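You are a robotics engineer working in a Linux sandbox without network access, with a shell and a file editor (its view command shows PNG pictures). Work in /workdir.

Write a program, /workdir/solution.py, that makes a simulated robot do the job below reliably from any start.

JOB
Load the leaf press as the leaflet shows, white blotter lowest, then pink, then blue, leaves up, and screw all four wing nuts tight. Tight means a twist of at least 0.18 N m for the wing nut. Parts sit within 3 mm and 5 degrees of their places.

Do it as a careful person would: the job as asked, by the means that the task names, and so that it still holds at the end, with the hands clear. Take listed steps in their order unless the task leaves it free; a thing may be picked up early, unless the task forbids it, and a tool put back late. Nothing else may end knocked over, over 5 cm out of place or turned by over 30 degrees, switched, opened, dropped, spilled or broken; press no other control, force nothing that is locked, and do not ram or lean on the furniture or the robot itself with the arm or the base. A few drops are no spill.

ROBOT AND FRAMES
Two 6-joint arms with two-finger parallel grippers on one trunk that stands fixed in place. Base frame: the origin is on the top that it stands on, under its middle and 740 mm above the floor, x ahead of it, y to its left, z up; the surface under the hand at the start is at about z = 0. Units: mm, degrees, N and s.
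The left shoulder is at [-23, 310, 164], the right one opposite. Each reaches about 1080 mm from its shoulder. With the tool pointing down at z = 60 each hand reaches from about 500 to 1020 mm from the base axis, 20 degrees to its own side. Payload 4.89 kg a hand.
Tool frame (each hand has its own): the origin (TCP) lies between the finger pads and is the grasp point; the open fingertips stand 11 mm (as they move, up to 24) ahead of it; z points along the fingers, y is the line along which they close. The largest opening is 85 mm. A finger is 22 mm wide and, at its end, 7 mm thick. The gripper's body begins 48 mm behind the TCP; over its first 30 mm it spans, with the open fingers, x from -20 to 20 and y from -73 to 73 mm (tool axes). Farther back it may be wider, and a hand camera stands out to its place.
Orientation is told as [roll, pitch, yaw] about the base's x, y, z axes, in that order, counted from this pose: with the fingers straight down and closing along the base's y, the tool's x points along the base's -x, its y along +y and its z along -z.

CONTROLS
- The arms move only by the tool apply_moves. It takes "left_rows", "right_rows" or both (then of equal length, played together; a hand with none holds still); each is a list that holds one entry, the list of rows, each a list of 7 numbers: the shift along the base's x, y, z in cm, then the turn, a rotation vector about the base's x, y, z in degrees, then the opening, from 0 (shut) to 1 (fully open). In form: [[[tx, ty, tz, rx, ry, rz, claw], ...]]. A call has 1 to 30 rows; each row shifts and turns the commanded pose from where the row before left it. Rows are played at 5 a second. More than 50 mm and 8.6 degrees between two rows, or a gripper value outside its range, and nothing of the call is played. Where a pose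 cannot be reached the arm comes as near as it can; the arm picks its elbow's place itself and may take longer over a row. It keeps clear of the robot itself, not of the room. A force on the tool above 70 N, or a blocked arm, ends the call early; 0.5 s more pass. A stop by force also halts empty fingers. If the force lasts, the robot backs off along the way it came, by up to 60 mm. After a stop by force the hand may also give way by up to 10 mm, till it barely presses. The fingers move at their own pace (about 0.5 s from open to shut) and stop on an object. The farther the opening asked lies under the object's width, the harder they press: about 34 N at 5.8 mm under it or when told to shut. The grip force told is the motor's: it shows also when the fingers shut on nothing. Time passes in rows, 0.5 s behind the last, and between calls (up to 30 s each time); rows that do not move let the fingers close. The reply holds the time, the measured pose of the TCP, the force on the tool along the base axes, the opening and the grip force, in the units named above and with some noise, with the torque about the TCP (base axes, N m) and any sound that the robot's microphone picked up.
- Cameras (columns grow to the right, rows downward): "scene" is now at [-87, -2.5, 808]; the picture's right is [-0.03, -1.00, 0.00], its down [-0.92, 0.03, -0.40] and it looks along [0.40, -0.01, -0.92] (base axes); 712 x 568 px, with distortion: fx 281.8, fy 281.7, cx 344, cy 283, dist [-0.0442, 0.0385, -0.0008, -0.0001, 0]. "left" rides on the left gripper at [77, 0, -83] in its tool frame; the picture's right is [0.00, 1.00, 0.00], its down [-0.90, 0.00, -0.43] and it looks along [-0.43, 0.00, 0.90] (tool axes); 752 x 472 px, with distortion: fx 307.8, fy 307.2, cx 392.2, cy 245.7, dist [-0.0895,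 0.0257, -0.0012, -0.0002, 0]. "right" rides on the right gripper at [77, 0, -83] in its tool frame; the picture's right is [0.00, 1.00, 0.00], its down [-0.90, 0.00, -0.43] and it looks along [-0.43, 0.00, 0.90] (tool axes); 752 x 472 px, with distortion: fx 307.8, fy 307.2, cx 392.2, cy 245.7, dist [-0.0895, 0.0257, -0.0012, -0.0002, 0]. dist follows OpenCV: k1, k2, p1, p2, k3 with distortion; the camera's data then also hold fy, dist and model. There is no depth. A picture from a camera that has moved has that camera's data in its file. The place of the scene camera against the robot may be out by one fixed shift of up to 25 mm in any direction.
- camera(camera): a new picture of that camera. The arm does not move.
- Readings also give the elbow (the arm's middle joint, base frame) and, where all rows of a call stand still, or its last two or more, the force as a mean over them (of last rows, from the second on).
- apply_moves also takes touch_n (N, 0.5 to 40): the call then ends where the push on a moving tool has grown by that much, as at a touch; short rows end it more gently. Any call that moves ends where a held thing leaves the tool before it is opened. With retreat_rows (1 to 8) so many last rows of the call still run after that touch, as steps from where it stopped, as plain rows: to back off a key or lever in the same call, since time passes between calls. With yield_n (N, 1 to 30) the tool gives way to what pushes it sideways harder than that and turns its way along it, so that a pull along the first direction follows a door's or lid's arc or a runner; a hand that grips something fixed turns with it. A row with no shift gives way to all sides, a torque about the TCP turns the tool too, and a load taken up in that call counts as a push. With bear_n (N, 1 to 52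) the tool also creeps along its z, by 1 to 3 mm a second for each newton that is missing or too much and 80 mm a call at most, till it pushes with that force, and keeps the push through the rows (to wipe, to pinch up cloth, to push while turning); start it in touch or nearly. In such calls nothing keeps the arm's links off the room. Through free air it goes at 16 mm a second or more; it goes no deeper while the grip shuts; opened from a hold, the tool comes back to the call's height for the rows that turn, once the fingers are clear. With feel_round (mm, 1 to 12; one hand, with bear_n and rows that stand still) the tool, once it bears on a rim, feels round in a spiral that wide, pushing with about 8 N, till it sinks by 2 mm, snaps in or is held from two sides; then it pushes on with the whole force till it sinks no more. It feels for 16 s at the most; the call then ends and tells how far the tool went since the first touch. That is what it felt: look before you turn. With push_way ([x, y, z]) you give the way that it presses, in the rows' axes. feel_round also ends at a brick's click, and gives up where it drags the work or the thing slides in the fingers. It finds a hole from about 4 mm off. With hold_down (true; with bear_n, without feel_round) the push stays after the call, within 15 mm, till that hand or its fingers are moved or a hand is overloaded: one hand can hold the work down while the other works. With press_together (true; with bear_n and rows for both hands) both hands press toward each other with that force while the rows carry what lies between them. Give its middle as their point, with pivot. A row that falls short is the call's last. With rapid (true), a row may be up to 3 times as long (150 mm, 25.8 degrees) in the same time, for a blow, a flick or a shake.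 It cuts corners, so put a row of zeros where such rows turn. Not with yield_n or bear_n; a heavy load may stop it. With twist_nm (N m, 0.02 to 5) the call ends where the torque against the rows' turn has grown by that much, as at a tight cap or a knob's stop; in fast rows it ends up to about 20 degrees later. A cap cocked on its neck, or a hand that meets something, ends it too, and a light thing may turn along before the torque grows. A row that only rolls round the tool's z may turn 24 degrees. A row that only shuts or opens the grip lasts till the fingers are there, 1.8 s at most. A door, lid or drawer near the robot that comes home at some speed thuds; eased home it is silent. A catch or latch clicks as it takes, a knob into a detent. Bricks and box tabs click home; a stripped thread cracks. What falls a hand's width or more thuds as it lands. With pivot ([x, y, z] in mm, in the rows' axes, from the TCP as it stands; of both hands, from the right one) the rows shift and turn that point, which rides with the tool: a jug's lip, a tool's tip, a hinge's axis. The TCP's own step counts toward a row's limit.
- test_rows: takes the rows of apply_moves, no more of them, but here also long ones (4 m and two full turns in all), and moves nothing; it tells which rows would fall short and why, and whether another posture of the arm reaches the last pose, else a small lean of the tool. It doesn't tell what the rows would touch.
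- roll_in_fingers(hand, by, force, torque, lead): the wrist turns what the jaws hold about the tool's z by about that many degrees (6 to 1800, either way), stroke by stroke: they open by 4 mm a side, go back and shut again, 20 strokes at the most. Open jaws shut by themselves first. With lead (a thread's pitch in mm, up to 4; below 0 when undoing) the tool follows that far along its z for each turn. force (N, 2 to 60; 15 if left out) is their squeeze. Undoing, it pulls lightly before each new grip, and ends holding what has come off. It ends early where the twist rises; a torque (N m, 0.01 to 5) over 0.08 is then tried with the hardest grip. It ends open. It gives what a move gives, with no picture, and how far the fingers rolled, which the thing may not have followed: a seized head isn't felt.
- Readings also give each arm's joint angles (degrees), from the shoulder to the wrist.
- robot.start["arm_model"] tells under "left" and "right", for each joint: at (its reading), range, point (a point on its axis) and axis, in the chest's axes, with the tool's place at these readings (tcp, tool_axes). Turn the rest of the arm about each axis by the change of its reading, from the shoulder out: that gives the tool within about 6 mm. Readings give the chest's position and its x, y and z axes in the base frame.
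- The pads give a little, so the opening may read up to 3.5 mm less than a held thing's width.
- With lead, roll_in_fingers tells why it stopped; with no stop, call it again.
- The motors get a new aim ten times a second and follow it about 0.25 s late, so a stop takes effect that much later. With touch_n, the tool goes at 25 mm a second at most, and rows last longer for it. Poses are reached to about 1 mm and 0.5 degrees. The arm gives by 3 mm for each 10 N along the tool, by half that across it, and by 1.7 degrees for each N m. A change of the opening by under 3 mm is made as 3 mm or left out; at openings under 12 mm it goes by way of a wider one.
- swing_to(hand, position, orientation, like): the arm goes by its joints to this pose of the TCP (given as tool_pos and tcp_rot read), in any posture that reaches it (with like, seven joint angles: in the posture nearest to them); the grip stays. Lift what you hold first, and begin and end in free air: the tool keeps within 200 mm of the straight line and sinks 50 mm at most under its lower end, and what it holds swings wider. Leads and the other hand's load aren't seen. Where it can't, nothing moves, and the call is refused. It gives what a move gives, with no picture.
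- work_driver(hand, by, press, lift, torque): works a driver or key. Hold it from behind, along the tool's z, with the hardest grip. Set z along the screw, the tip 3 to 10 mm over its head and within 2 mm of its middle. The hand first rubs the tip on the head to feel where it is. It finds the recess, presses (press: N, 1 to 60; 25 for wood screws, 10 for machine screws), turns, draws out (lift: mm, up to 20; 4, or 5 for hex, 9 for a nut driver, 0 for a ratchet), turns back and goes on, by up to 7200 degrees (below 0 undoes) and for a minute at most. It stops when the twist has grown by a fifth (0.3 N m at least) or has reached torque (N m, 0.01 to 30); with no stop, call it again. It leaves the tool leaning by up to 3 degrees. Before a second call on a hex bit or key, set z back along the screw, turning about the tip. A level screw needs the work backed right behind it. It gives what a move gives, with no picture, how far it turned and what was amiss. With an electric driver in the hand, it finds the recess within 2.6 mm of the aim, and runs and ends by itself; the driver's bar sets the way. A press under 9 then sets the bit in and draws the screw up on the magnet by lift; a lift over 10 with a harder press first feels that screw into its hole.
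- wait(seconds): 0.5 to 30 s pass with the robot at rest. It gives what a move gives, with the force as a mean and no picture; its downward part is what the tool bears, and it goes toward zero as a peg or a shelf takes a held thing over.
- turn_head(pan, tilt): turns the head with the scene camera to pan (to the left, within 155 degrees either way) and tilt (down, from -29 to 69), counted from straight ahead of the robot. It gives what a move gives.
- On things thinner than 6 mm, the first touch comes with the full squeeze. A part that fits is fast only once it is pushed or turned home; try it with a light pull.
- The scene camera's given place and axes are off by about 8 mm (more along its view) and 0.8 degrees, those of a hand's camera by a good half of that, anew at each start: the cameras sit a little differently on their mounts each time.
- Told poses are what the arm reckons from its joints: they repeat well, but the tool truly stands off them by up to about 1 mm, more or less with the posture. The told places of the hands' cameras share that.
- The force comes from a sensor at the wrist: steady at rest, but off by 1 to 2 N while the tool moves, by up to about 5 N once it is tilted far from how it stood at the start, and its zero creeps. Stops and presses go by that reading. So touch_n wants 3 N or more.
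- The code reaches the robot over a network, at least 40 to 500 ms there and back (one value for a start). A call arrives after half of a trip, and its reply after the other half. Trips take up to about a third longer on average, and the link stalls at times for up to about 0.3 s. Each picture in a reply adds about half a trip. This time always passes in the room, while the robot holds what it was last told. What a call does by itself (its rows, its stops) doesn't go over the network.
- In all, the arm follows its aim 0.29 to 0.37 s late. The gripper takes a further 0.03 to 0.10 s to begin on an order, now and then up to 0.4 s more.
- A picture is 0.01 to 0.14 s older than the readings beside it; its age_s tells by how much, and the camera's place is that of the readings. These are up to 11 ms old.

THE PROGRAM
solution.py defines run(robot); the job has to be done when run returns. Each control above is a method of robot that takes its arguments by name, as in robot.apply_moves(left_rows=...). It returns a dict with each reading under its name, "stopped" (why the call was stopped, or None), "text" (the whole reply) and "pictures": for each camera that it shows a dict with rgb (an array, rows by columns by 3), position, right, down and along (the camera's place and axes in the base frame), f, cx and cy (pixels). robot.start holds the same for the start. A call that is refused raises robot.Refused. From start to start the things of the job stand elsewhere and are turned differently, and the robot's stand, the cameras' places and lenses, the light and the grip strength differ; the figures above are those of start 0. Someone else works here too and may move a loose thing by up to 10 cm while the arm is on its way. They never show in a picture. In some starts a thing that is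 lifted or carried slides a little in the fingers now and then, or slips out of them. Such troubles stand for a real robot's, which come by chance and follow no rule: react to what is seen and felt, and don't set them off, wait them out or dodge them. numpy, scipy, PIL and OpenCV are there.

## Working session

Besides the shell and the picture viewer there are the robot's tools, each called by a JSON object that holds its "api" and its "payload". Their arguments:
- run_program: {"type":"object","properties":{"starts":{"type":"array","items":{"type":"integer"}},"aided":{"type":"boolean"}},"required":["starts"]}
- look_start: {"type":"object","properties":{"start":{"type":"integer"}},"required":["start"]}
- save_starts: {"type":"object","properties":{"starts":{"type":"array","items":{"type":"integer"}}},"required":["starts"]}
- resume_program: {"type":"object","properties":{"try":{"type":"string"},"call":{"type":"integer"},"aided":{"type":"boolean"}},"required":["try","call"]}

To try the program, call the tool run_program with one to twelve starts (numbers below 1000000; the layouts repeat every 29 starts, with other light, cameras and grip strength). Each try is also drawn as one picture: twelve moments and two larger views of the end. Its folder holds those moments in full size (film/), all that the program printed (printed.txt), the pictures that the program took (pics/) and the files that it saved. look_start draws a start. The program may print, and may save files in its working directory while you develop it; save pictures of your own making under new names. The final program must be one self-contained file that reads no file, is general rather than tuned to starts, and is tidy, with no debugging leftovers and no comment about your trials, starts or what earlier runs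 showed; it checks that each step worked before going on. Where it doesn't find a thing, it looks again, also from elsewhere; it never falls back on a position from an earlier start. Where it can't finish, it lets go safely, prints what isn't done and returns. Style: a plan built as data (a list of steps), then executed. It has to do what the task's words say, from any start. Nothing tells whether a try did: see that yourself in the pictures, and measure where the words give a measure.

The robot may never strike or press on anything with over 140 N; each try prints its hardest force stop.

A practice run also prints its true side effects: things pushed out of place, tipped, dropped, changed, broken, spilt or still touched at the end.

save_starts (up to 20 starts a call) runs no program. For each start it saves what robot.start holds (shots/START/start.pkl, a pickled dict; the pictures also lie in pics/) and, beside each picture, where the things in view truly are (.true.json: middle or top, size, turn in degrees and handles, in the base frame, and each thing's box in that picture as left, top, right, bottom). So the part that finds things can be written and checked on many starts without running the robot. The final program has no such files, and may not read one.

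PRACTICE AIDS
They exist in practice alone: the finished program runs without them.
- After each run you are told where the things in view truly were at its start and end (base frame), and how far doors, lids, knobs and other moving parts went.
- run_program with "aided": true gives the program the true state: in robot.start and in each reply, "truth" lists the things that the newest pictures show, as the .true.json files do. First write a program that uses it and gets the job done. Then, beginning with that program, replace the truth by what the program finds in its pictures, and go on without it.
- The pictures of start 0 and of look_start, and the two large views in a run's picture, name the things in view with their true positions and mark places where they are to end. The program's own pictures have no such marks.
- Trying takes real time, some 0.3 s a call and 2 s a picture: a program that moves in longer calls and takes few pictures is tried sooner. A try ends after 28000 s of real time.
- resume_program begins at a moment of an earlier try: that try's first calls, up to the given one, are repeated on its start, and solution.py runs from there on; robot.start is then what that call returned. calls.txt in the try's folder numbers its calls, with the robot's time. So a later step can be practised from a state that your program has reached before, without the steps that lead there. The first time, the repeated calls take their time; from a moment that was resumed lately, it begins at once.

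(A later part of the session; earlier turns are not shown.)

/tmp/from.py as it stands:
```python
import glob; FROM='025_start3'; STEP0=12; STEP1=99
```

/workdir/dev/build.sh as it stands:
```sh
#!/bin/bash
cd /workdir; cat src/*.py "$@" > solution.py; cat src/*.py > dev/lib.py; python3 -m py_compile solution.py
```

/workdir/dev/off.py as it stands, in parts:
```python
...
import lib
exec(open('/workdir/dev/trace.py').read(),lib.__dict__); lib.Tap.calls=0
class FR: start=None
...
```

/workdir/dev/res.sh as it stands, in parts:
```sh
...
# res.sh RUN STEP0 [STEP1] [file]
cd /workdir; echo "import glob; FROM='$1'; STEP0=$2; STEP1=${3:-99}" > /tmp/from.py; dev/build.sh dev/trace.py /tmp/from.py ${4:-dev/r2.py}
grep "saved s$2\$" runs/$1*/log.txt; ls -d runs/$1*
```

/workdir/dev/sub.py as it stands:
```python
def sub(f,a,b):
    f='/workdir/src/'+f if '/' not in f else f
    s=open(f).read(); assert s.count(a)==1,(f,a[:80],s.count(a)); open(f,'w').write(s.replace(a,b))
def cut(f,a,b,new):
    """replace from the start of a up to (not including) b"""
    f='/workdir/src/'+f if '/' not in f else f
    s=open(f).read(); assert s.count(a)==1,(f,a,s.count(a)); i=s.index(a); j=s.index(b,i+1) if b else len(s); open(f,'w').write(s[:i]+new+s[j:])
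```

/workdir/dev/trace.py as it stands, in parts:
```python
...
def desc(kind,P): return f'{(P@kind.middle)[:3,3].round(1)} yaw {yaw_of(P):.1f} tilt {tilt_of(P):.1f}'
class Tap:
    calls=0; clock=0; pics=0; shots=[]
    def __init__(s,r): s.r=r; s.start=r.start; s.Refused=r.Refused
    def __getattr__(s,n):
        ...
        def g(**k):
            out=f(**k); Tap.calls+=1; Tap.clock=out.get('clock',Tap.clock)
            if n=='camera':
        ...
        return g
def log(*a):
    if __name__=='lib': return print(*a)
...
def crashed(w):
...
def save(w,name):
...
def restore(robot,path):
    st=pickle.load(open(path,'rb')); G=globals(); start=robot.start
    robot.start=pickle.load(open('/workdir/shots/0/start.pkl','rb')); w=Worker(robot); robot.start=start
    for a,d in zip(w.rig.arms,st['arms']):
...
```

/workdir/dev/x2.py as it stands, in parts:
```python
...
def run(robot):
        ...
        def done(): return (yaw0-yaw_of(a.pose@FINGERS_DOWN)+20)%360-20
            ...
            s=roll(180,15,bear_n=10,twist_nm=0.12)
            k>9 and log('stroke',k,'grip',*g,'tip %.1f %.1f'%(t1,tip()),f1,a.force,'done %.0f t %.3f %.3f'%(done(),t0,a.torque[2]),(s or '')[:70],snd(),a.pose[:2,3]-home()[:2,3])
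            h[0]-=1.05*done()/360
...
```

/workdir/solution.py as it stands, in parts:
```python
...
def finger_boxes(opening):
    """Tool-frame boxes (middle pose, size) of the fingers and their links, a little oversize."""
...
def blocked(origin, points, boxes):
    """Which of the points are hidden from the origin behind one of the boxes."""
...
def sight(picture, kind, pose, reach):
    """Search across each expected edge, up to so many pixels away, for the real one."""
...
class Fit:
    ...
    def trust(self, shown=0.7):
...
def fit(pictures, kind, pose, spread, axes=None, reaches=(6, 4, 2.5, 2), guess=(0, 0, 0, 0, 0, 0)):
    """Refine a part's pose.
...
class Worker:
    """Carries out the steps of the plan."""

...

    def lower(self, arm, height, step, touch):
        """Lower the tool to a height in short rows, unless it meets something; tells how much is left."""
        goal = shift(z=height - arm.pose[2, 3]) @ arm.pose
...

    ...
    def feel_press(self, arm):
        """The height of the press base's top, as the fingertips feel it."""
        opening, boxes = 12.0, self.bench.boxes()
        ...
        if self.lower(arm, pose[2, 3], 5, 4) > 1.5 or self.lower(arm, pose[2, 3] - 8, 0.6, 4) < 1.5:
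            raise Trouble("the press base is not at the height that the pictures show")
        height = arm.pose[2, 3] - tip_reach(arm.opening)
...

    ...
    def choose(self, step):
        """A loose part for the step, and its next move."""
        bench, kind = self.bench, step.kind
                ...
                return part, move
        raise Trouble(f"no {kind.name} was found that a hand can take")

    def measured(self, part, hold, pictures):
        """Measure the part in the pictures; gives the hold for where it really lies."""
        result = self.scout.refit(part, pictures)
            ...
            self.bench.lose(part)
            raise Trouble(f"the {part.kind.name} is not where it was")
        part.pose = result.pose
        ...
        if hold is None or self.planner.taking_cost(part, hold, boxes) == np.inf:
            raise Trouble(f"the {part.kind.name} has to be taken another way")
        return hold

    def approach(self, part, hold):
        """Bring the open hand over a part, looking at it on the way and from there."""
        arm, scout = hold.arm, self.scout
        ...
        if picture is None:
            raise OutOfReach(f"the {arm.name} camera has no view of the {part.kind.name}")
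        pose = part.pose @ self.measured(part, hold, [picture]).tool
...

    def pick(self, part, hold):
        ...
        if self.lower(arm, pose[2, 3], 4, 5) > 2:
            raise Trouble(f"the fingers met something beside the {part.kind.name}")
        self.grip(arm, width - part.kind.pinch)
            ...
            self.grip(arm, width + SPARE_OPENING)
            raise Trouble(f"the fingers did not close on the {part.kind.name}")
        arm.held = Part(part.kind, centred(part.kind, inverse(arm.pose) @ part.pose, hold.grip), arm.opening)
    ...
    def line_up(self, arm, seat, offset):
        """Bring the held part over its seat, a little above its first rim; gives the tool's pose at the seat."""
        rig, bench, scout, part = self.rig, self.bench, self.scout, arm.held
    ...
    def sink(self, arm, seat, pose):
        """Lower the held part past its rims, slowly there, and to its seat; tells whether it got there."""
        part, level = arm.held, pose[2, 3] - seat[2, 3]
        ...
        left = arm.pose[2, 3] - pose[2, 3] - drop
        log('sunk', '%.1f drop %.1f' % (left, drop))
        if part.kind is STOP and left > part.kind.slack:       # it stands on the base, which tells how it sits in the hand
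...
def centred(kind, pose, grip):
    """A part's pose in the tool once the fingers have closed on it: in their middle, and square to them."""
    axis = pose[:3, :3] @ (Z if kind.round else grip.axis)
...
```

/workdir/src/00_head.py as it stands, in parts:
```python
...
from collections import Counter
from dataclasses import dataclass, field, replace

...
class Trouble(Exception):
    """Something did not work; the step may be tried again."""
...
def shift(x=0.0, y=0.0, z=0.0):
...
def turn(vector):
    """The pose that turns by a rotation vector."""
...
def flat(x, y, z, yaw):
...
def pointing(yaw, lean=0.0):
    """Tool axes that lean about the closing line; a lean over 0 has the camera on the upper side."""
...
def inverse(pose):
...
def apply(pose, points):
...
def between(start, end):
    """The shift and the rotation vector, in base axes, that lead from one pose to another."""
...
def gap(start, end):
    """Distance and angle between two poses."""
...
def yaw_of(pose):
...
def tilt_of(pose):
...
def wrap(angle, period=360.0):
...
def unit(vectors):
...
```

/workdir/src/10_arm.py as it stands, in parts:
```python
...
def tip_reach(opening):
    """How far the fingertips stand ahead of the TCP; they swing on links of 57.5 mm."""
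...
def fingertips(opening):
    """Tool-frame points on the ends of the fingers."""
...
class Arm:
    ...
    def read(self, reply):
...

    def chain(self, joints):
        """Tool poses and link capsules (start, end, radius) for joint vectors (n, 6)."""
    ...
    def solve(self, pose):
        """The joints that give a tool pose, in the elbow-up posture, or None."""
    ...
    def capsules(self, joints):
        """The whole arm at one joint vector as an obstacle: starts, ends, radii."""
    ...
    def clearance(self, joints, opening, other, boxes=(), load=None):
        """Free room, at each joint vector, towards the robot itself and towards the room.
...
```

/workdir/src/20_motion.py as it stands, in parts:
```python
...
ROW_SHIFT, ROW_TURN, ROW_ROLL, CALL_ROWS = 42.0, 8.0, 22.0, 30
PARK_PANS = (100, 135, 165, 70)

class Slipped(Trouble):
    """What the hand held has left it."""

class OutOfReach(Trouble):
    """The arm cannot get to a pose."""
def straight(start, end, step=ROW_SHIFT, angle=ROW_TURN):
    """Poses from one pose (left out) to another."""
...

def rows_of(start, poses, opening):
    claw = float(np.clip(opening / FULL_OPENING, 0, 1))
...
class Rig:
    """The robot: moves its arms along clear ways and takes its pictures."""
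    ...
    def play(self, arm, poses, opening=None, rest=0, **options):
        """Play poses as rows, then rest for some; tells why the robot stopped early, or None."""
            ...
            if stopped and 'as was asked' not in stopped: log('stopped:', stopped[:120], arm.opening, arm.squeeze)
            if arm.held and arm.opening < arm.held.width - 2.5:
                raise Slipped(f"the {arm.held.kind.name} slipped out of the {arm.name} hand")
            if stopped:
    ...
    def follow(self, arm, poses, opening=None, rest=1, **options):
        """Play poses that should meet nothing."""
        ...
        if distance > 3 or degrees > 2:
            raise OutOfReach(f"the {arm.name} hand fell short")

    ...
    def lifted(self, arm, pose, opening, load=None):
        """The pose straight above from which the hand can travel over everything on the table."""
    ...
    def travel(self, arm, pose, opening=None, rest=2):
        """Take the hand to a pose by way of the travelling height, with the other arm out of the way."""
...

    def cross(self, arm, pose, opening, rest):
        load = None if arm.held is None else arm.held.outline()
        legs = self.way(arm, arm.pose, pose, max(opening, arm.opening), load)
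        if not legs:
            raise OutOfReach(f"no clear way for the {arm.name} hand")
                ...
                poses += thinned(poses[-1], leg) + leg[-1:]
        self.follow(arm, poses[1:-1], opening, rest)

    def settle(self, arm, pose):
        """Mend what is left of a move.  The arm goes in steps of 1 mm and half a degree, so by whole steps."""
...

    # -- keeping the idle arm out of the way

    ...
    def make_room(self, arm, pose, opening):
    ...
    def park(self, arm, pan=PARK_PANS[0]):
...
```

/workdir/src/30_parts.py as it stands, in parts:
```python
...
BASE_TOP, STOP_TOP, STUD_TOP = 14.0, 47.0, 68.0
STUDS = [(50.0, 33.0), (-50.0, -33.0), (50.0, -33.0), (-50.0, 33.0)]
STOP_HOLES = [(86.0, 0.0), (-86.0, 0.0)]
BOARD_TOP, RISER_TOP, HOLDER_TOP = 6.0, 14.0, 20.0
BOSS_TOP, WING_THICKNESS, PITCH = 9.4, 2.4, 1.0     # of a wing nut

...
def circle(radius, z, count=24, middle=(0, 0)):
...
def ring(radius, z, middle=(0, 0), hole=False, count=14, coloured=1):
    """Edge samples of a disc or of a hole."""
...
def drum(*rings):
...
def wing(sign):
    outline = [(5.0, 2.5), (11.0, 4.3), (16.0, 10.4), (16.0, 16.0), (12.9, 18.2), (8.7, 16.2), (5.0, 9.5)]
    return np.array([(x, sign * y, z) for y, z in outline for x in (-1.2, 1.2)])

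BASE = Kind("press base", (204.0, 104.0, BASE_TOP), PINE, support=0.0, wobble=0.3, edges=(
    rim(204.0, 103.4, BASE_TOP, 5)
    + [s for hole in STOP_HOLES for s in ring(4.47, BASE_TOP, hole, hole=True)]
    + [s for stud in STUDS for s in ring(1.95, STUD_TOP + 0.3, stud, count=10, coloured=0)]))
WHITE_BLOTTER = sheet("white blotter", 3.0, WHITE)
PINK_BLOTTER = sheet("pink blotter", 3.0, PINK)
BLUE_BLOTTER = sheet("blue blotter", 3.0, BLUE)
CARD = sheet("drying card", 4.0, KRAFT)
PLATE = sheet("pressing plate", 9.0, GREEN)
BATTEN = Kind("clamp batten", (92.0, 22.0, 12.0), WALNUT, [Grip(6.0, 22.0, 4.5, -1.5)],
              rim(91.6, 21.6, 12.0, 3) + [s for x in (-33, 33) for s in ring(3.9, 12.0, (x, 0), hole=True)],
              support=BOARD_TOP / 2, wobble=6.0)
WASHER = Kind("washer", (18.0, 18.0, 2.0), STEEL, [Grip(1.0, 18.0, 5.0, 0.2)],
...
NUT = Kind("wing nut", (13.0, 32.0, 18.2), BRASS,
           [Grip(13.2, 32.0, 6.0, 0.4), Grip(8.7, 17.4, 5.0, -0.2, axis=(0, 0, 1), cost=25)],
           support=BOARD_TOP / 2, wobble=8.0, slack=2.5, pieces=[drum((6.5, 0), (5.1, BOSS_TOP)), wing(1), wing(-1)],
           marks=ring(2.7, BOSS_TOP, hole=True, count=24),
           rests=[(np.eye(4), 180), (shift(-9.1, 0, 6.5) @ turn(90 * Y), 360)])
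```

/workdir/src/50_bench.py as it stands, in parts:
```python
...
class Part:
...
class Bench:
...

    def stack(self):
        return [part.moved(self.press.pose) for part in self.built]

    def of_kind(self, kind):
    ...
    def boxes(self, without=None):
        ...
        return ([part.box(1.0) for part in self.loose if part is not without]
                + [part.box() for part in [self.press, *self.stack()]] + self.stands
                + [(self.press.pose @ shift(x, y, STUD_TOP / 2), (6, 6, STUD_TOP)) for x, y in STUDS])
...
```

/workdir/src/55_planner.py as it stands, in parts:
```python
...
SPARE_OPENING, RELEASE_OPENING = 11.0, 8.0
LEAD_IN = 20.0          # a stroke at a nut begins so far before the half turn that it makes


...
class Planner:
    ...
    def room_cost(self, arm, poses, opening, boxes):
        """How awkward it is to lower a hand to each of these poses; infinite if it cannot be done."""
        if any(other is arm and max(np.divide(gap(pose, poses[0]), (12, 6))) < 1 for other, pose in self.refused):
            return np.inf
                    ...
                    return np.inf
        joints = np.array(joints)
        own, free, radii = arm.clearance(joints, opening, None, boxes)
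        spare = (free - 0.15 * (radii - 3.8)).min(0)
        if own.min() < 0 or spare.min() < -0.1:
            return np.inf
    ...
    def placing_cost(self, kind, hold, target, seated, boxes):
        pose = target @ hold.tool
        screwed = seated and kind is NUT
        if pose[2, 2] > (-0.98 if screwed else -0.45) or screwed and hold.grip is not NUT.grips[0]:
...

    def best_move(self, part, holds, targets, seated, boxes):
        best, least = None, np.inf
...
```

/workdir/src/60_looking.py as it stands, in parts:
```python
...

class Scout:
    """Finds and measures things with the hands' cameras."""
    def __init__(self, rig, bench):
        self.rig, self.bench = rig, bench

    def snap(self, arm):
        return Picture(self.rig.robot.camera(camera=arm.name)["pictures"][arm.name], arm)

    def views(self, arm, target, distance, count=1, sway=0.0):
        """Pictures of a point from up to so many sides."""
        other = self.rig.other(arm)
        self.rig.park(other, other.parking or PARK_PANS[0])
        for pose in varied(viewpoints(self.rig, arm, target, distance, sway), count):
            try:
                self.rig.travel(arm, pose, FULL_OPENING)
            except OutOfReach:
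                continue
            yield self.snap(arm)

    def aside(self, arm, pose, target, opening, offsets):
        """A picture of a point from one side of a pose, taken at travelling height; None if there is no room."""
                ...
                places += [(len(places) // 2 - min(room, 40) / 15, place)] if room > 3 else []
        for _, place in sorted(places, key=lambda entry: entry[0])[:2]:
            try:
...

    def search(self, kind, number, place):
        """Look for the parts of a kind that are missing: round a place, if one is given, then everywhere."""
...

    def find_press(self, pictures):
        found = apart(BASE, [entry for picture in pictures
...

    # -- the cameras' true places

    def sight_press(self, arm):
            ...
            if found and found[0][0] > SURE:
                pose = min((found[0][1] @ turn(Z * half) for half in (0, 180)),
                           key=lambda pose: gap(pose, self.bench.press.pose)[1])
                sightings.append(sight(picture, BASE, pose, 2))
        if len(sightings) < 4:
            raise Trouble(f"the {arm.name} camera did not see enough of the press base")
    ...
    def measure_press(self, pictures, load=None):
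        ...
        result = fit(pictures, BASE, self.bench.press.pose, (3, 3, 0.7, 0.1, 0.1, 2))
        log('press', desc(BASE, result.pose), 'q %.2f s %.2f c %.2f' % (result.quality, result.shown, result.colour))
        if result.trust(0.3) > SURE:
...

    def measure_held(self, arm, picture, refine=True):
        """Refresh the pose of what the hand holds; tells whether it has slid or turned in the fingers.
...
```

View /workdir/view/a.png

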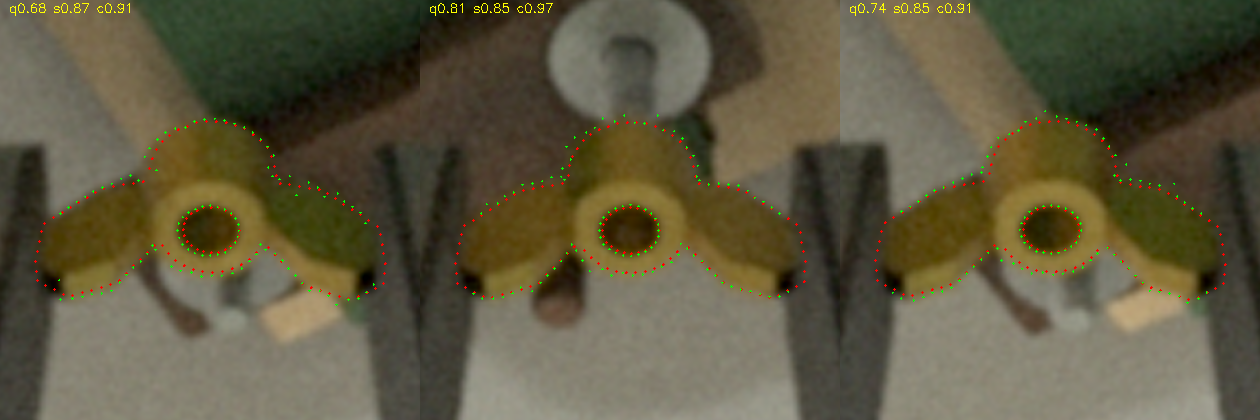

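```bash
cd /workdir; cat > /tmp/e.py <<'EOF'
from sub import *
# nut model
sub('30_parts.py',"drum((6.5, 0), (5.1, BOSS_TOP))","drum((6.7, 0), (5.35, BOSS_TOP))")
sub('30_parts.py',"ring(2.7, BOSS_TOP","ring(2.9, BOSS_TOP")
sub('30_parts.py',"[(5.0, 2.5), (11.0, 4.3), (16.0, 10.4), (16.0, 16.0), (12.9, 18.2), (8.7, 16.2), (5.0, 9.5)]","[(5.0, 2.3), (11.1, 4.1), (16.0, 10.2), (16.0, 16.2), (12.9, 18.3), (8.6, 16.4), (5.0, 9.7)]")
sub('30_parts.py',"for x in (-1.2, 1.2)])","for x in (-WING_THICKNESS / 2, WING_THICKNESS / 2)])")
sub('30_parts.py',"9.4, 2.4, 1.0 ","9.4, 2.7, 1.0 ")
# motion
sub('20_motion.py',"""        self.follow(arm, poses[1:-1], opening, rest)
""","""        self.follow(arm, poses[1:-1], opening, rest)
""")
sub('20_motion.py',"""    def cross(self, arm, pose, opening, rest):
        load = None if arm.held is None else arm.held.outline()
        legs =""","""    def lift(self, arm):
        \"\"\"Raise the hand to the travelling height.\"\"\"
        above = self.lifted(arm, arm.pose, arm.opening, arm.load())
        if gap(arm.pose, above)[0] > 8:
            self.follow(arm, straight(arm.pose, above, 25), rest=0)

    def cross(self, arm, pose, opening, rest):
        if abs(opening - arm.asked) > 2:
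            self.lift(arm)
        legs =""")
sub('20_motion.py',"max(opening, arm.opening), load)\n        if not legs","max(opening, arm.opening), arm.load())\n        if not legs")
sub('20_motion.py',"""            if arm.held and arm.opening < arm.held.width - 2.5:
                raise Slipped(f"the""","""            if arm.has_lost():
                raise Trouble(f"the""")
cut('20_motion.py','class Slipped(','class OutOfReach','')
sub('20_motion.py',"""    # -- keeping the idle arm""","""    def trim(self, arm, pose, point):
        \"\"\"Lean the hand a little, so that a point of the tool's frame lies right over its place in that pose.\"\"\"
        now = apply(arm.pose, point)
        lever, miss = now - arm.pose[:3, 3], (apply(pose, point) - now) * (1, 1, 0)
        spin = np.clip(np.rint(2 * np.degrees(np.cross(lever, miss)) / (lever @ lever)) / 2, -1, 1) * (1, 1, 0)
        if spin.any():
            goal = turn(spin) @ arm.pose
            goal[:3, 3] = arm.pose[:3, 3]
            self.follow(arm, [goal])

    # -- keeping the idle arm""")
sub('20_motion.py',"""def rows_of(""","""def rolled(start, angle, step=ROW_ROLL):
    \"\"\"Poses that roll the tool about its own axis; with the fingers down, an angle over 0 is clockwise.\"\"\"
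    return [start @ turn(Z * part) for part in np.linspace(0, angle, int(np.ceil(abs(angle) / step)) + 1)[1:]]


def rows_of(""")
sub('10_arm.py',"""    def chain(self, joints):""","""    def load(self):
        \"\"\"Tool-frame points of what the hand holds.\"\"\"
        return None if self.held is None else self.held.outline()

    def has_lost(self):
        \"\"\"Whether the fingers have closed farther than what they held would let them.\"\"\"
        return self.held is not None and self.opening < self.held.width - 2.5

    def chain(self, joints):""")
# bench
sub('50_bench.py',"""    def stack(self):
        return [part.moved(self.press.pose) for part in self.built]
""","""    def stack(self, without=None):
        return [part.moved(self.press.pose) for part in self.built if part is not without]

    def built_at(self, kind, place):
        return next((part for part in self.built
                     if part.kind is kind and np.linalg.norm(part.pose[:2, 3] - place) < 5), None)
""")
sub('50_bench.py',"[self.press, *self.stack()]] + self.stands","[self.press, *self.stack(without)]] + self.stands")
# planner
sub('55_planner.py',"LEAD_IN = 20.0          # a stroke at a nut begins so far before the half turn that it makes\n","CLEAR_OF_WINGS = 43.0   # the opening with which the fingers pass round a nut\n")
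sub('55_planner.py',"(12, 6)))","(25, 14)))")
sub('55_planner.py',"""        joints = np.array(joints)
        own,""","""        joints = np.array(joints)
        if np.abs(np.diff(joints[:, 5])).max() > 180:
            return np.inf
        own,""")
cut('55_planner.py','        screwed = seated and kind is NUT','    def best_move','''        if pose[2, 2] > (-0.96 if seated and kind is NUT else -0.45):
            return np.inf
        drop = self.release(hold.grip.width, pose, boxes)
        if drop > (kind.drop if seated else 3.5):
            return np.inf
        return 3 * drop + self.room_cost(hold.arm, [shift(z=drop) @ pose], hold.grip.width + RELEASE_OPENING, boxes)

''')
open('/workdir/src/55_planner.py','a').write('''
    def stroke(self, nut):
        """The hand, its pose over the flats of the wings, and the angle for the next stroke at a nut on its stud."""
        x, y, z = nut.pose[:3, 3]
        height = max(z + BOSS_TOP, STUD_TOP) + 2 + tip_reach(WING_THICKNESS)
        starts = [self.bench.press.pose @ shift(x, y, height) @ pointing(yaw_of(nut.pose) + more) for more in (90, 270)]
        boxes = self.bench.boxes(nut)
        for angle, arm in itertools.product((180, 120, 60), sorted(self.rig.arms, key=lambda arm: arm.parking is not None)):
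            costs = [self.room_cost(arm, [start, *rolled(start, angle, 30)], CLEAR_OF_WINGS, boxes) for start in starts]
            if min(costs) < np.inf:
                return arm, starts[np.argmin(costs)], angle
        self.refused.clear()
        raise Trouble("no hand has room to turn the wing nut")
''')
EOF
dev/py /tmp/e.py
cat > /tmp/e.py <<'EOF'
from sub import *
# looking
sub('60_looking.py',"""        other = self.rig.other(arm)
        self.rig.park(other, other.parking or PARK_PANS[0])
        for pose""","""        other = self.rig.other(arm)
        poses = viewpoints(self.rig, arm, target, distance, sway)
        if arm.held or not poses and other.parking:
            return
        self.rig.park(other, other.parking or PARK_PANS[0])
        arm.parking = None
        for pose""")
cut('60_looking.py','    def aside(','        for _, place in sorted(places','''    def aside(self, arm, pose, part, opening, offsets):
        """A picture of a part from one side of a pose, taken at travelling height; None if there is no room."""
        across = unit(pose[:3, 1] * (1, 1, 0))
        other = self.rig.other(arm)
        self.rig.make_room(arm, pose, opening)
        places = []
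        for (back, side), sign in itertools.product(offsets, (1, -1)):
            place = shift(*(back * np.cross(across, Z) + sign * side * across)) @ pose
            place = self.rig.lifted(arm, place, opening, arm.load())
            points, joints = apply(inverse(place), part.outline()), arm.solve(place)
            if (joints is not None and unit((points.mean(0) - CAMERA_PLACE) * (1, 0, 1)) @ SIGHT_LINE > 0.88
                    and blocked(CAMERA_PLACE, points, finger_boxes(opening)).mean() < (0.1 if part.kind.size[0] < 50 else 0.5)):
                room = arm.clearance(joints, opening, other.capsules(other.joints), load=arm.load())[0][0]
                places += [(len(places) // 2 - min(room, 40) / 15, place)] if room > 3 else []
''')
sub('60_looking.py',"""    # -- the cameras' true places
""","""    def find_press_again(self):
        \"\"\"Look for the press, with what is built on it, round the place where it was.\"\"\"
        press, before = self.bench.press, self.bench.press.pose
        for picture in self.looks_round(press.middle()):
            for _, pose in spot(picture, BASE, press.middle(), 200, 0, before[2, 3])[:3]:
                press.pose = nearest_half_turn(pose, before)
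                if self.measure_press([picture]):
                    return
                press.pose = before
        raise Trouble("the press was not found again")

    # -- the cameras' true places
""")
cut('60_looking.py','                pose = min((found[0][1] @ turn(Z * half)','        if len(sightings) < 4','''                sightings.append(sight(picture, BASE, nearest_half_turn(found[0][1], self.bench.press.pose), 2))
''')
sub('60_looking.py','''class Scout:''','''def nearest_half_turn(pose, like):
    return min((pose @ turn(Z * half) for half in (0, 180)), key=lambda turned: gap(turned, like)[1])


class Scout:''')
sub('60_looking.py',"""    def measure_held(""","""    def measure_nut(self, nut, pictures):
        \"\"\"Refresh the height and the turn of a nut on its stud; tells whether the pictures show it there.\"\"\"
        press = self.bench.press.pose
        best = max((fit(pictures, NUT, press @ shift(z=higher) @ nut.pose @ turn(Z * yaw), (0.4, 0.4, 2, 1, 1, 8),
                        reaches=(8, 5, 3, 2)) for yaw in range(0, 180, 20) for higher in (0, 3)), key=Fit.trust)
        pose = inverse(press) @ best.pose
        log('nut', nut.pose[2, 3].round(1), pose[:3, 3], 'yaw %.0f tilt %.0f t %.2f' % (wrap(yaw_of(pose) - yaw_of(nut.pose), 180), tilt_of(pose), best.trust()))
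        if best.trust() > 0.5:
            nut.pose = flat(*nut.pose[:2, 3], (pose[2, 3] + nut.pose[2, 3]) / 2, yaw_of(pose))
        return best.trust() > 0.5

    def measure_held(""")
EOF
dev/py /tmp/e.py
cat > src/70_skills.py <<'EOF'

# ------------------------------------------------------------------------------------ skills

ATTEMPTS = 12           # at one step of the plan
TOUCH = 3.5             # N
GIVE = 0.35             # mm by which the arm gives way to each N that it bears down with
SEARCH = [(0, 0), (0, 0), *circle(1.0, 0, 6)[[0, 3, 1, 4, 2, 5], :2], *circle(1.9, 0, 6)[[0, 3, 1, 4, 2, 5], 1::-1]]
NUT_SEAT = 58.0         # the height of the washers' tops


@dataclass(frozen=True)
class Turning:
    """How a nut is turned.  The push keeps the light press from spinning on the table."""
    push: float             # N
    twist: float            # N m; the stroke ends at this
    pace: float             # degrees in a row


RUNNING, TIGHTENING = Turning(10.0, 0.14, 15.0), Turning(28.0, 0.42, 3.0)


class Worker:
    """Carries out the steps of the plan."""

    def __init__(self, robot, wanted):
        self.rig, self.bench = Rig(robot), Bench()
        self.planner, self.scout = Planner(self.rig, self.bench), Scout(self.rig, self.bench)
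        self.wanted = wanted

    def lower(self, arm, height, step, touch):
        """Lower the tool to a height in short rows, unless it meets something; tells how much is left."""
        goal = shift(z=height - arm.pose[2, 3]) @ arm.pose
        stopped = self.rig.play(arm, straight(arm.pose, goal, step), rest=1, touch_n=touch)
        if stopped: log('touch', (arm.pose[:3, 3] - goal[:3, 3]).round(2), arm.force)
        if not stopped and gap(arm.pose, goal)[0] > 2.5:
            raise OutOfReach(f"the {arm.name} hand fell short")
        return arm.pose[2, 3] - height

    def rise(self, arm, height, step=5.0):
        self.rig.follow(arm, straight(arm.pose, shift(z=height) @ arm.pose, step), rest=0)

    def grip(self, arm, opening):
        self.rig.play(arm, [], opening, rest=1)

    @contextmanager
    def trying(self, arm, pose):
        """If what is done meanwhile fails, the planner is to keep the hand from that pose."""
        try:
            yield
        except Trouble:
            if not arm.has_lost():
                self.planner.refused.append((arm, pose))
            raise

    # -- getting to know the table

    def survey(self):
        rig, bench, scout = self.rig, self.bench, self.scout
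        pictures = scout.sweep(*next(scout.sweeps))
        scout.find_press(pictures)
        for arm in sorted(rig.arms, key=lambda arm: arm.parking is not None):
            sightings = scout.sight_press(arm)
            scout.calibrate(arm, sightings, BASE_TOP, 1.0)
            scout.calibrate(arm, sightings, self.feel_press(arm), 0.02)
            log('eye', arm.name, *[v.round(2) for v in between(np.eye(4), arm.eye)], desc(BASE, bench.press.pose))
        for picture in pictures:
            bench.chart(picture)
        scout.take_stock(pictures, self.wanted)
        log('found', {kind.name: bench.count(kind) - n for kind, n in self.wanted.items() if bench.count(kind) != n})

    def feel_press(self, arm):
        """The height of the press base's top, as the fingertips feel it."""
        opening, boxes = 12.0, self.bench.boxes()
        poses = [self.bench.press.pose @ shift(z=BASE_TOP + 3 + tip_reach(opening)) @ pointing(yaw) for yaw in (0, 180)]
        pose = min(poses, key=lambda pose: self.planner.room_cost(arm, [pose], opening, boxes))
        self.rig.travel(arm, shift(z=12) @ pose, opening)
        if self.lower(arm, pose[2, 3], 5, 4) > 1.5 or self.lower(arm, pose[2, 3] - 8, 0.6, 4) < 1.5:
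            raise Trouble("the press base is not at the height that the pictures show")
        height = arm.pose[2, 3] - tip_reach(arm.opening)
        log('felt', height, arm.force, arm.opening)
        self.rise(arm, 10)
        return height

    # -- taking a part

    def choose(self, step):
        """A loose part for the step, and its next move."""
        bench, kind = self.bench, step.kind
        for _ in range(2):
            for part in sorted(bench.of_kind(kind), key=lambda part: (not part.staged, gap(part.pose, bench.press.pose)[0])):
                move = self.planner.next_move(part, step.seats())
                if move:
                    log('move', desc(kind, part.pose), move.hold.arm.name, move.hold.lean, move.hold.grounded, move.seated)
                    return part, move
            self.planner.refused.clear()
        for part in bench.of_kind(kind):
            bench.lose(part)
        raise Trouble(f"no {kind.name} was found that a hand can take")

    def measured(self, part, hold, pictures):
        """Measure the part in the pictures; gives the hold for where it really lies."""
        result = self.scout.refit(part, pictures)
        log('seen', len(pictures), desc(part.kind, result.pose), 'q %.2f s %.2f c %.2f' % (result.quality, result.shown, result.colour))
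        if result.trust(0.5) < 0.55:
            self.bench.lose(part)
            raise Trouble(f"the {part.kind.name} is not where it was")
        part.pose = result.pose
        boxes = self.bench.boxes(part)
        hold = self.planner.shaped(part, hold, boxes)
        if hold is None or self.planner.taking_cost(part, hold, boxes) == np.inf:
            raise Trouble(f"the {part.kind.name} has to be taken another way")
        return hold

    def approach(self, part, hold):
        """Bring the open hand over a part, looking at it on the way and from there."""
        arm, scout = hold.arm, self.scout
        opening = hold.grip.width + SPARE_OPENING
        picture = (scout.aside(arm, part.pose @ hold.tool, part, opening, ((60, 60), (0, 70)))
                   or next(scout.views(arm, part.middle(), 200), None))
        if picture is None:
            raise OutOfReach(f"the {arm.name} camera has no view of the {part.kind.name}")
        pose = part.pose @ self.measured(part, hold, [picture]).tool
        tips = apply(pose, fingertips(opening))[:, 2].min()
        self.rig.travel(arm, shift(z=max(part.outline()[:, 2].max() + 12, 30) - tips) @ pose, opening)
        return self.measured(part, hold, [picture, scout.snap(arm)])

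    def pick(self, part, hold):
        arm, width = hold.arm, hold.grip.width
        hold = self.approach(part, hold)
        pose = part.pose @ hold.tool
        self.rig.settle(arm, shift(z=arm.pose[2, 3] - pose[2, 3]) @ pose)
        if self.lower(arm, pose[2, 3], 4, 5) > 2:
            raise Trouble(f"the fingers met something beside the {part.kind.name}")
        self.grip(arm, width - part.kind.pinch)
        log('gripped', arm.opening, arm.squeeze, arm.force, (arm.pose[:3, 3] - pose[:3, 3]).round(2), hold.grounded)
        if arm.squeeze < 8 or arm.opening > width + 1.5:
            self.grip(arm, width + SPARE_OPENING)
            raise Trouble(f"the fingers did not close on the {part.kind.name}")
        arm.held = Part(part.kind, centred(part.kind, inverse(arm.pose) @ part.pose, hold.grip), arm.opening)
        self.bench.loose.remove(part)
        self.rise(arm, 16, 4)

    # -- putting it down

    def let_go(self, arm):
        part, arm.held = arm.held, None
        self.grip(arm, part.width + RELEASE_OPENING)
        self.rise(arm, 12, 4)

    def set_down(self, arm, target):
        rig, part = self.rig, arm.held
        rig.travel(arm, shift(z=15) @ target @ inverse(part.pose))
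        self.scout.measure_held(arm, self.scout.snap(arm))
        pose = target @ inverse(part.pose)
        rig.settle(arm, shift(z=15) @ pose)
        height = pose[2, 3] + (self.planner.release(part.width, pose, self.bench.boxes()) or -1.5)
        if self.lower(arm, height, 1.2, 4) > 4:
            self.lower(arm, height, 0.8, 6)
        self.bench.loose.append(Part(part.kind, target, staged=True))
        self.let_go(arm)

    def line_up(self, arm, seat, offset):
        """Bring the held part over its seat, a little above its first rim; gives the tool's pose at the seat."""
        rig, bench, scout, part = self.rig, self.bench, self.scout, arm.held

        def goal():
            return shift(*offset) @ bench.press.pose @ seat @ inverse(part.pose)

        def look():
            side = 95 if part.kind.size[1] > 40 else 60
            return scout.aside(arm, goal(), bench.press, arm.asked, ((0, side), (40, side), (-30, side)))
        picture = look()
        if picture is not None and not scout.measure_press([picture], part):
            scout.find_press_again()
            picture = look()
        if picture is None:
            raise OutOfReach(f"the {arm.name} camera has no view of the press")
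        scout.measure_held(arm, picture)
        if self.planner.room_cost(arm, [shift(z=8) @ goal()], part.width, bench.boxes()) == np.inf:
            raise Trouble(f"the {part.kind.name} cannot be put in as it sits in the hand")
        over = shift(z=part.kind.rims[0] + 9 - seat[2, 3])
        rig.travel(arm, over @ goal())
        second = scout.snap(arm)
        scout.measure_held(arm, second, refine=part.kind is NUT)
        scout.measure_press([picture, second], part)
        rig.settle(arm, over @ goal())
        if part.kind.size[0] < 20:
            rig.trim(arm, goal(), part.pose[:3, 3])
        log('lined', *between(over @ goal() @ part.pose, arm.pose @ part.pose))
        return goal()

    def sink(self, arm, seat, pose):
        """Lower the held part past its rims, slowly there, and to its seat; tells whether it got there."""
        part, level = arm.held, pose[2, 3] - seat[2, 3]
        drop = self.planner.release(part.width, pose, self.bench.boxes())
        for rim in [rim for rim in part.kind.rims if rim > seat[2, 3] + drop + 3]:
            if self.lower(arm, level + rim + 4, 3, TOUCH) > 1.6 or self.lower(arm, level + rim - 3.5, 0.6, TOUCH) > 1.6:
                break
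            if part.kind is not STOP and self.scout.measure_held(arm, self.scout.snap(arm), refine=False):
                return False
        else:
            self.lower(arm, pose[2, 3] + (drop or -3), 1.2, TOUCH)
        left = arm.pose[2, 3] - pose[2, 3] - drop
        log('sunk', '%.1f drop %.1f' % (left, drop))
        if part.kind is STOP and left > part.kind.slack:       # it stands on the base, which tells how it sits in the hand
            part.pose = inverse(arm.pose) @ shift(z=level + BASE_TOP - arm.pose[2, 3]) @ arm.pose @ part.pose
        return left <= part.kind.slack

    def insert(self, arm, seat):
        kind = arm.held.kind
        for offset in SEARCH:
            pose = self.line_up(arm, seat, offset)
            if self.sink(arm, seat, pose):
                self.let_go(arm)
                self.rise(arm, 40, 20)
                return
            self.rise(arm, pose[2, 3] + kind.rims[0] + 6 - seat[2, 3] - arm.pose[2, 3])
        raise Trouble(f"the {kind.name} does not go in")

    def inspect(self, arm, kind, seat):
        """Look whether a part that was let go sits in its seat; if it does not seem to, look where else it is."""
        bench, part = self.bench, Part(kind, self.bench.press.pose @ seat)
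        result = fit([self.scout.snap(arm)], kind.look(seat), part.pose, (2, 2, 3, 2, 2, 2))
        log('placed', desc(kind, inverse(bench.press.pose) @ result.pose), 'q %.2f s %.2f c %.2f' % (result.quality, result.shown, result.colour))
        if result.trust() < 0.55 or not sits(kind, result.pose, part.pose):
            known = bench.count(kind)
            if self.scout.search_round(kind, known + 1, part.middle()):
                return
        bench.built.append(Part(kind, seat))

    def adopt(self, step):
        """Count a loose part that has come to lie in the step's seat as built in."""
        bench = self.bench
        for part, seat in itertools.product(bench.of_kind(step.kind), step.seats()):
            if sits(step.kind, part.pose, bench.press.pose @ seat):
                bench.loose.remove(part)
                bench.built.append(Part(step.kind, seat))
                log('adopted')
                return

    def place(self, step):
        """Bring a part of the step's kind into its seat, by way of the table where one grasp cannot do it."""
        bench, kind = self.bench, step.kind
        for _ in range(6):
            if not step.is_built(bench) and (kind in bench.missed or not bench.of_kind(kind)):
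                self.scout.search(kind, self.wanted[kind], bench.missed.pop(kind, None))
            if not step.is_built(bench):
                self.adopt(step)
            if step.is_built(bench):
                return
            part, move = self.choose(step)
            arm = move.hold.arm
            with self.trying(arm, part.pose @ move.hold.tool):
                self.pick(part, move.hold)
            with self.trying(arm, (bench.press.pose if move.seated else np.eye(4)) @ move.target @ move.hold.tool):
                (self.insert if move.seated else self.set_down)(arm, move.target)
            if move.seated:
                self.inspect(arm, kind, move.target)
        raise Trouble(f"the {kind.name} does not stay in its seat")

    # -- the nuts

    def look_at_nut(self, arm, nut):
        """Measure the press and a nut on it; a nut that is gone from its stud is struck off."""
        bench, scout = self.bench, self.scout
        picture = scout.snap(arm)
        if not scout.measure_press([picture]):
            scout.find_press_again()
        elif scout.measure_nut(nut, [picture]):
            return
        if not any(scout.measure_nut(nut, [view]) for view in scout.views(arm, apply(bench.press.pose, nut.middle()), 170, 3)):
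            bench.built.remove(nut)
            bench.lose(nut.moved(bench.press.pose))
            raise Trouble("the wing nut is not on its stud")

    def go_to_nut(self, nut, look):
        """Bring an open hand round the wings of a nut; gives the hand and the angle that it can turn."""
        for _ in range(3):
            arm, pose, angle = self.planner.stroke(nut)
            with self.trying(arm, pose):
                if max(np.divide(gap(arm.pose, pose), (6, 25))) > 1:
                    self.rig.travel(arm, shift(z=16) @ pose if look else pose, CLEAR_OF_WINGS)
                    if look:
                        self.look_at_nut(arm, nut)
                        look = False
                        continue
            if not look:
                self.rig.settle(arm, pose)
                return arm, angle
            self.look_at_nut(arm, nut)
            look = False

    def stroke(self, nut, turning, look):
        """Pinch a nut's wings and turn it, bearing down; tells how far it went before it resisted, or None."""
        rig = self.rig
        arm, angle = self.go_to_nut(nut, look)
        self.grip(arm, 0)
        if abs(arm.opening - WING_THICKNESS) > 1.8:
            self.grip(arm, CLEAR_OF_WINGS)
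            raise Trouble("the fingers did not find the wings of the nut")
        rig.play(arm, [], rest=2, bear_n=turning.push)
        before = arm.joints[5]
        stopped = rig.play(arm, rolled(arm.pose, angle, turning.pace), rest=1, bear_n=turning.push, twist_nm=turning.twist)
        turned = abs(arm.joints[5] - before)
        log('stroke', '%.0f/%.0f' % (turned, angle), 'tip %.1f' % (arm.pose[2, 3] - tip_reach(arm.opening) - self.bench.press.pose[2, 3]), arm.opening, arm.force, arm.torque[2], bool(stopped), self.rig.reply.get('sound') or '')
        nut.pose = shift(z=-PITCH * turned / 360) @ nut.pose @ turn(-Z * turned)
        if arm.force[2] > 2:
            rig.play(arm, [shift(z=GIVE * arm.force[2]) @ arm.pose])
        self.grip(arm, CLEAR_OF_WINGS)
        if stopped and "torque" in stopped:
            return turned
        rig.follow(arm, rolled(arm.pose, -turned))
        return None

    def run_down(self, step):
        """Put a nut on its stud and turn it until it meets the washer."""
        self.place(step)
        nut = self.bench.built_at(NUT, step.place)
        resisted = None
        for count in range(30):
            resisted = self.stroke(nut, RUNNING, look=count % 4 == 0 or resisted is not None)
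            if resisted is not None and nut.pose[2, 3] < NUT_SEAT + 1.5:
                return
        raise Trouble("the wing nut does not run down")

    def tighten(self, step):
        """Turn a nut that has been run down until a fresh stroke hardly moves it."""
        nut = self.bench.built_at(NUT, step.place)
        if nut is None:
            self.run_down(step)
            nut = self.bench.built_at(NUT, step.place)
        for _ in range(8):
            resisted = self.stroke(nut, TIGHTENING, look=True)
            if resisted is not None and resisted < 30:
                return
        raise Trouble("the wing nut does not come tight")

    # -- when something has gone wrong

    def put_aside(self, arm):
        """Set what the hand holds down on the bare table, as it is turned now."""
        part = arm.held.moved(arm.pose)
        for spot in self.bench.clear_spots(np.hypot(*part.kind.size[:2]) / 2 + 15, part.middle())[:8]:
            target = shift(*(spot - part.middle())[:2], -part.outline()[:, 2].min()) @ part.pose
            pose = shift(z=10) @ target @ inverse(arm.held.pose)
            if self.planner.room_cost(arm, [pose], arm.opening + RELEASE_OPENING, self.bench.boxes()) < np.inf:
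                with self.trying(arm, pose):
                    return self.set_down(arm, target)
        self.lower(arm, arm.pose[2, 3] - part.outline()[:, 2].min(), 2, TOUCH)
        self.bench.lose(arm.held.moved(arm.pose))
        self.let_go(arm)

    def recover(self):
        """Get the hands empty and clear of the table."""
        for arm in self.rig.arms:
            if arm.has_lost():
                self.bench.lose(arm.held.moved(arm.pose))
                arm.held = None
            self.rig.lift(arm)
            if arm.held:
                self.put_aside(arm)

    def withdraw(self):
        for arm in self.rig.arms:
            self.rig.park(arm, arm.parking or PARK_PANS[0])

    def persist(self, action):
        """Do something, and after a mishap try it again; tells whether it was done."""
        for attempt in range(ATTEMPTS):
            try:
                if attempt:
                    self.recover()
                action(self)
                return True
            except (Trouble, self.rig.robot.Refused) as trouble:
                print(f"Trying again: {trouble}")
                log('TROUBLE', trouble)
        return False


def centred(kind, pose, grip):
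    """A part's pose in the tool once the fingers have closed on it: in their middle, and square to them."""
    axis = pose[:3, :3] @ (Z if kind.round else grip.axis)
    aligned = unit(axis * ((1, 0, 1) if kind.round else (0, 1, 0)))
    point = apply(pose, grip.height * Z)
    return shift(*point * (1, 0, 1)) @ turn(np.degrees(np.cross(axis, aligned))) @ shift(*-point) @ pose


def sits(kind, pose, seat):
    """Whether a part that is seen in a pose is in its seat."""
    off = inverse(seat) @ pose
    return (np.hypot(*(off @ kind.middle)[:2, 3]) < 3 and abs(off[2, 3]) < 4 and tilt_of(off) < (4 if kind.size[0] > 50 else 9)
            and (kind.round or abs(yaw_of(off)) < (16 if kind is NUT else 4)))
EOF
cat > src/80_plan.py <<'EOF'

# -------------------------------------------------------------------------------------- plan

@dataclass(frozen=True)
class Step:
    """One thing to do: a skill and, for a part, its kind and its seat in the press's frame."""
    skill: callable
    kind: Kind = None
    place: tuple = (0.0, 0.0)
    height: float = 0.0
    yaw: float = 0.0

    def __str__(self):
        verb = self.skill.__name__.replace("_", " ")
        return verb if self.kind is None else f"{verb}: {self.kind.name} at {self.place}, {self.height} mm up"

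    def __call__(self, worker):
        self.skill(worker, *([self] if self.kind else []))

    def seats(self):
        turns = range(0, 360, 30) if self.kind.round or self.kind is NUT else (0, 180)
        return [flat(*self.place, self.height, self.yaw + more) for more in turns]

    def is_built(self, bench):
        return any(part.kind is self.kind and np.allclose(part.pose[:2, 3], self.place)
                   and part.pose[2, 3] > self.height - (99 if self.kind is NUT else 1) for part in bench.built)


PLAN = [
    Step(Worker.survey),
    *(Step(Worker.place, STOP, hole, 3) for hole in STOP_HOLES),
    Step(Worker.place, WHITE_BLOTTER, height=14),
    Step(Worker.place, CARD, height=17),
    Step(Worker.place, PINK_BLOTTER, height=21),
    Step(Worker.place, CARD, height=24),
    Step(Worker.place, BLUE_BLOTTER, height=28),
    Step(Worker.place, CARD, height=31),
    Step(Worker.place, PLATE, height=35),
    *(Step(Worker.place, BATTEN, (x, 0.0), 44, yaw=90) for x in (50.0, -50.0)),
    *(Step(Worker.place, WASHER, stud, 56) for stud in STUDS),
    *(Step(Worker.run_down, NUT, stud, 63) for stud in STUDS),
    *(Step(Worker.tighten, NUT, stud, 63) for stud in STUDS),
]


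def run(robot):
    wanted = Counter(step.kind for step in PLAN if step.kind and step.skill is not Worker.tighten)
    worker = Worker(robot, wanted)
    left = list(itertools.dropwhile(worker.persist, PLAN))
    worker.persist(Worker.recover)
    worker.persist(Worker.withdraw)
    print("Not done:", *left, sep="\n  ") if left else print("The press is loaded and its wing nuts are tight.")
EOF
cat > /tmp/e.py <<'EOF'
from sub import *
sub('00_head.py',"from dataclasses import","from contextlib import contextmanager\nfrom dataclasses import")
sub('60_looking.py',"""        self.rig, self.bench = rig, bench

    def snap""","""        self.rig, self.bench = rig, bench
        self.sweeps = itertools.cycle(SWEEPS)

    def snap""")
cut('60_looking.py','    def search(self','    def find_press(self','''    def search_round(self, kind, number, place):
        """Look round a place until so many parts of a kind are known; tells whether they are."""
        for picture in self.looks_round(place):
            self.take_stock([picture], {kind: number}, SURE, middle=place, reach=170, strayed=True)
            if self.bench.count(kind) >= number:
                return True
        return False

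    def search(self, kind, number, place):
        """Look for a part of a kind that is missing: round a place, if one is given, then everywhere."""
        if place is None or not self.search_round(kind, self.bench.count(kind) + 1, place):
            if not self.bench.of_kind(kind):
                self.take_stock(self.sweep(*next(self.sweeps)), {kind: number}, strayed=True)

''')
EOF
dev/py /tmp/e.py
cat > dev/r1.py <<'EOF'
WANTED=Counter(step.kind for step in PLAN if step.kind and step.skill is not Worker.tighten)
def steps(w,first=0,last=99):
    try:
        for i,step in list(enumerate(PLAN))[first:last]:
            log('STEP',i,step)
            if not w.persist(step): print('GAVE UP',i,step); break
            w.rig.play(w.rig.arms[0],[]); save(w,f's{i+1}')
        else: print('ALL DONE')
        w.persist(Worker.recover); w.persist(Worker.withdraw); save(w,'end')
    except Exception: crashed(w)
    log('real',{k:round(v) for k,v in Tap.real.items()},round(time.time()-Tap.t0))
def run(robot):
    w=Worker(Tap(robot),WANTED); Tap.rig=w.rig; steps(w)
EOF
cat > dev/r2.py <<'EOF'
def run(robot):
    w=restore(Tap(robot),glob.glob('/workdir/runs/%s*/s%d.pkl'%(FROM,STEP0))[0]); steps(w,STEP0,STEP1)
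EOF
sed -i 's|dev/trace.py /tmp/from.py|dev/trace.py dev/r1.py /tmp/from.py|' dev/res.sh
python3 - <<'EOF'
s=open('/workdir/dev/trace.py').read()
s=s.replace("calls=0; clock=0; pics=0; shots=[]","calls=0; clock=0; pics=0; shots=[]; real=Counter(); t0=time.time()")
s=s.replace("out=f(**k); Tap.calls+=1;","t=time.time(); out=f(**k); Tap.real[n]+=time.time()-t; Tap.calls+=1;")
s=s.replace("w=Worker(robot);","w=Worker(robot,Counter(step.kind for step in PLAN if step.kind and step.skill is not Worker.tighten));")
s=s.replace("def log(*a):","_print=print\ndef print(*a,**k):\n    if not str(a[0]).startswith('Trying'): _print(*a,**k)\ndef log(*a):")
open('/workdir/dev/trace.py','w').write(s)
EOF
dev/build.sh dev/trace.py dev/r1.py; python3 -m pyflakes solution.py 2>&1 | head
```

```text
python3.13: No module named pyflakes
```

```bash
cd /workdir; cat > /tmp/e.py <<'EOF'
from sub import *
sub('70_skills.py',"""    pace: float             # degrees in a row
""","""    pace: float             # degrees in a row
    angle: float            # of a stroke
""")
sub('70_skills.py',"Turning(10.0, 0.14, 15.0), Turning(28.0, 0.42, 3.0)","Turning(10.0, 0.14, 15.0, 180.0), Turning(28.0, 0.42, 3.0, 84.0)")
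cut('70_skills.py','    def go_to_nut(','        self.grip(arm, 0)','''    def go_to_nut(self, nut, angle, higher=0.0):
        """Bring an open hand round the wings of a nut; gives the hand, its pose and the angle that it can turn."""
        arm, pose, angle = self.planner.stroke(nut, angle)
        if max(np.divide(gap(arm.pose, pose), (22, 20))) > 1 or abs(arm.asked - CLEAR_OF_WINGS) > 1:
            with self.trying(arm, pose):
                self.rig.travel(arm, shift(z=higher) @ pose, CLEAR_OF_WINGS)
        return arm, pose, angle

    def stroke(self, nut, turning, look):
        """Pinch a nut's wings and turn it, bearing down; tells how far it went before it resisted, or None."""
        rig = self.rig
        if look:
            self.look_at_nut(self.go_to_nut(nut, turning.angle, 16)[0], nut)
        arm, pose, angle = self.go_to_nut(nut, turning.angle)
        rig.settle(arm, pose)
''')
sub('70_skills.py',"""        rig.follow(arm, rolled(arm.pose, -turned))
""","""        if turned > 170:
            rig.follow(arm, rolled(arm.pose, -turned))
""")
sub('55_planner.py',"def stroke(self, nut):","def stroke(self, nut, most):")
sub('55_planner.py',"""        for angle, arm in itertools.product((180, 120, 60), sorted(self.rig.arms, key=lambda arm: arm.parking is not None)):
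""","""        arms = sorted(self.rig.arms, key=lambda arm: arm.parking is not None)
        for angle, arm in itertools.product((most, most * 2 / 3, most / 3), arms):
""")
EOF
dev/py /tmp/e.py; dev/build.sh dev/trace.py dev/r1.py
cat > dev/lg.sh <<'EOF'
#!/bin/bash
# lg.sh RUN [max lines] [width]: notable log lines
cd /workdir; for d in runs/$1*; do echo "== $d"; grep -v " seen \| held \[\| press \[\| lined\| placed\|saved\|STEP\| move \|gripped\| felt \| touch\| sunk -\| sunk 0\| sunk 1\.\|found {}\| eye \| stroke 1[78]./180\| nut [0-9]\|torque grew\|rows that" $d/log.txt | cut -c1-${3:-170} | head -${2:-60}; grep "saved s" $d/log.txt | tail -1; done
EOF
```

```text
(no output)
```

{"api": "run_program", "payload": {"starts": [4]}}

```text
start 4: the program ran to its end; ended at 1856 s after 772 calls; force stops 0; side effects: none; picture: runs/033_start4/film.png
truly, at the start (base frame, mm): leaf press base middle [194.0, 229.0, 34.0], turned -134.0 degrees; end stop middle [293.0, 443.0, 29.0], turned -91.0 degrees; end stop middle [249.0, 420.0, 29.0], turned -91.0 degrees; ivy blotter middle [411.0, 440.0, 16.0], turned -1.0 degrees; drying card middle [425.0, -158.0, 16.0], turned 0.0 degrees; fern blotter middle [414.0, 616.0, 16.0], turned -1.0 degrees; drying card middle [425.0, 18.0, 16.0], turned 0.0 degrees; willow blotter middle [413.0, 528.0, 16.0], turned -1.0 degrees; drying card middle [425.0, -70.0, 16.0], turned 0.0 degrees; pressing plate middle [271.0, 571.0, 19.0], turned -91.0 degrees; clamp batten middle [224.0, -60.0, 12.0], turned -178.0 degrees; clamp batten middle [301.0, -134.0, 12.0], turned -90.0 degrees; wide washer middle [204.0, 635.0, 15.0], turned -91.0 degrees; wide washer middle [203.0, 585.0, 15.0], turned -91.0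 degrees; wide washer middle [203.0, 535.0, 15.0], turned -91.0 degrees; wide washer middle [202.0, 485.0, 15.0], turned -91.0 degrees
truly, at the end (base frame, mm): leaf press base middle [194.0, 229.0, 34.0], turned -134.0 degrees; end stop middle [249.0, 420.0, 29.0], turned -91.0 degrees; ivy blotter middle [411.0, 440.0, 16.0], turned -1.0 degrees; drying card middle [425.0, -158.0, 16.0], turned 0.0 degrees; fern blotter middle [414.0, 616.0, 16.0], turned -1.0 degrees; drying card middle [425.0, 18.0, 16.0], turned 0.0 degrees; willow blotter middle [413.0, 528.0, 16.0], turned -1.0 degrees; drying card middle [425.0, -70.0, 16.0], turned 0.0 degrees; clamp batten middle [224.0, -60.0, 12.0], turned -178.0 degrees; clamp batten middle [301.0, -134.0, 12.0], turned -90.0 degrees; wide washer middle [204.0, 635.0, 15.0], turned -91.0 degrees; wing nut middle [151.0, 31.0, 7.0], turned -165.0 degrees; wing nut middle [97.0, -148.0, 7.0], turned 161.0 degrees; wing nut middle [219.0, 34.0, 13.0], turned -141.0 degrees; wing nut middle [141.0, -101.0, 7.0], turned 145.0 degrees
GAVE UP 0 survey
```

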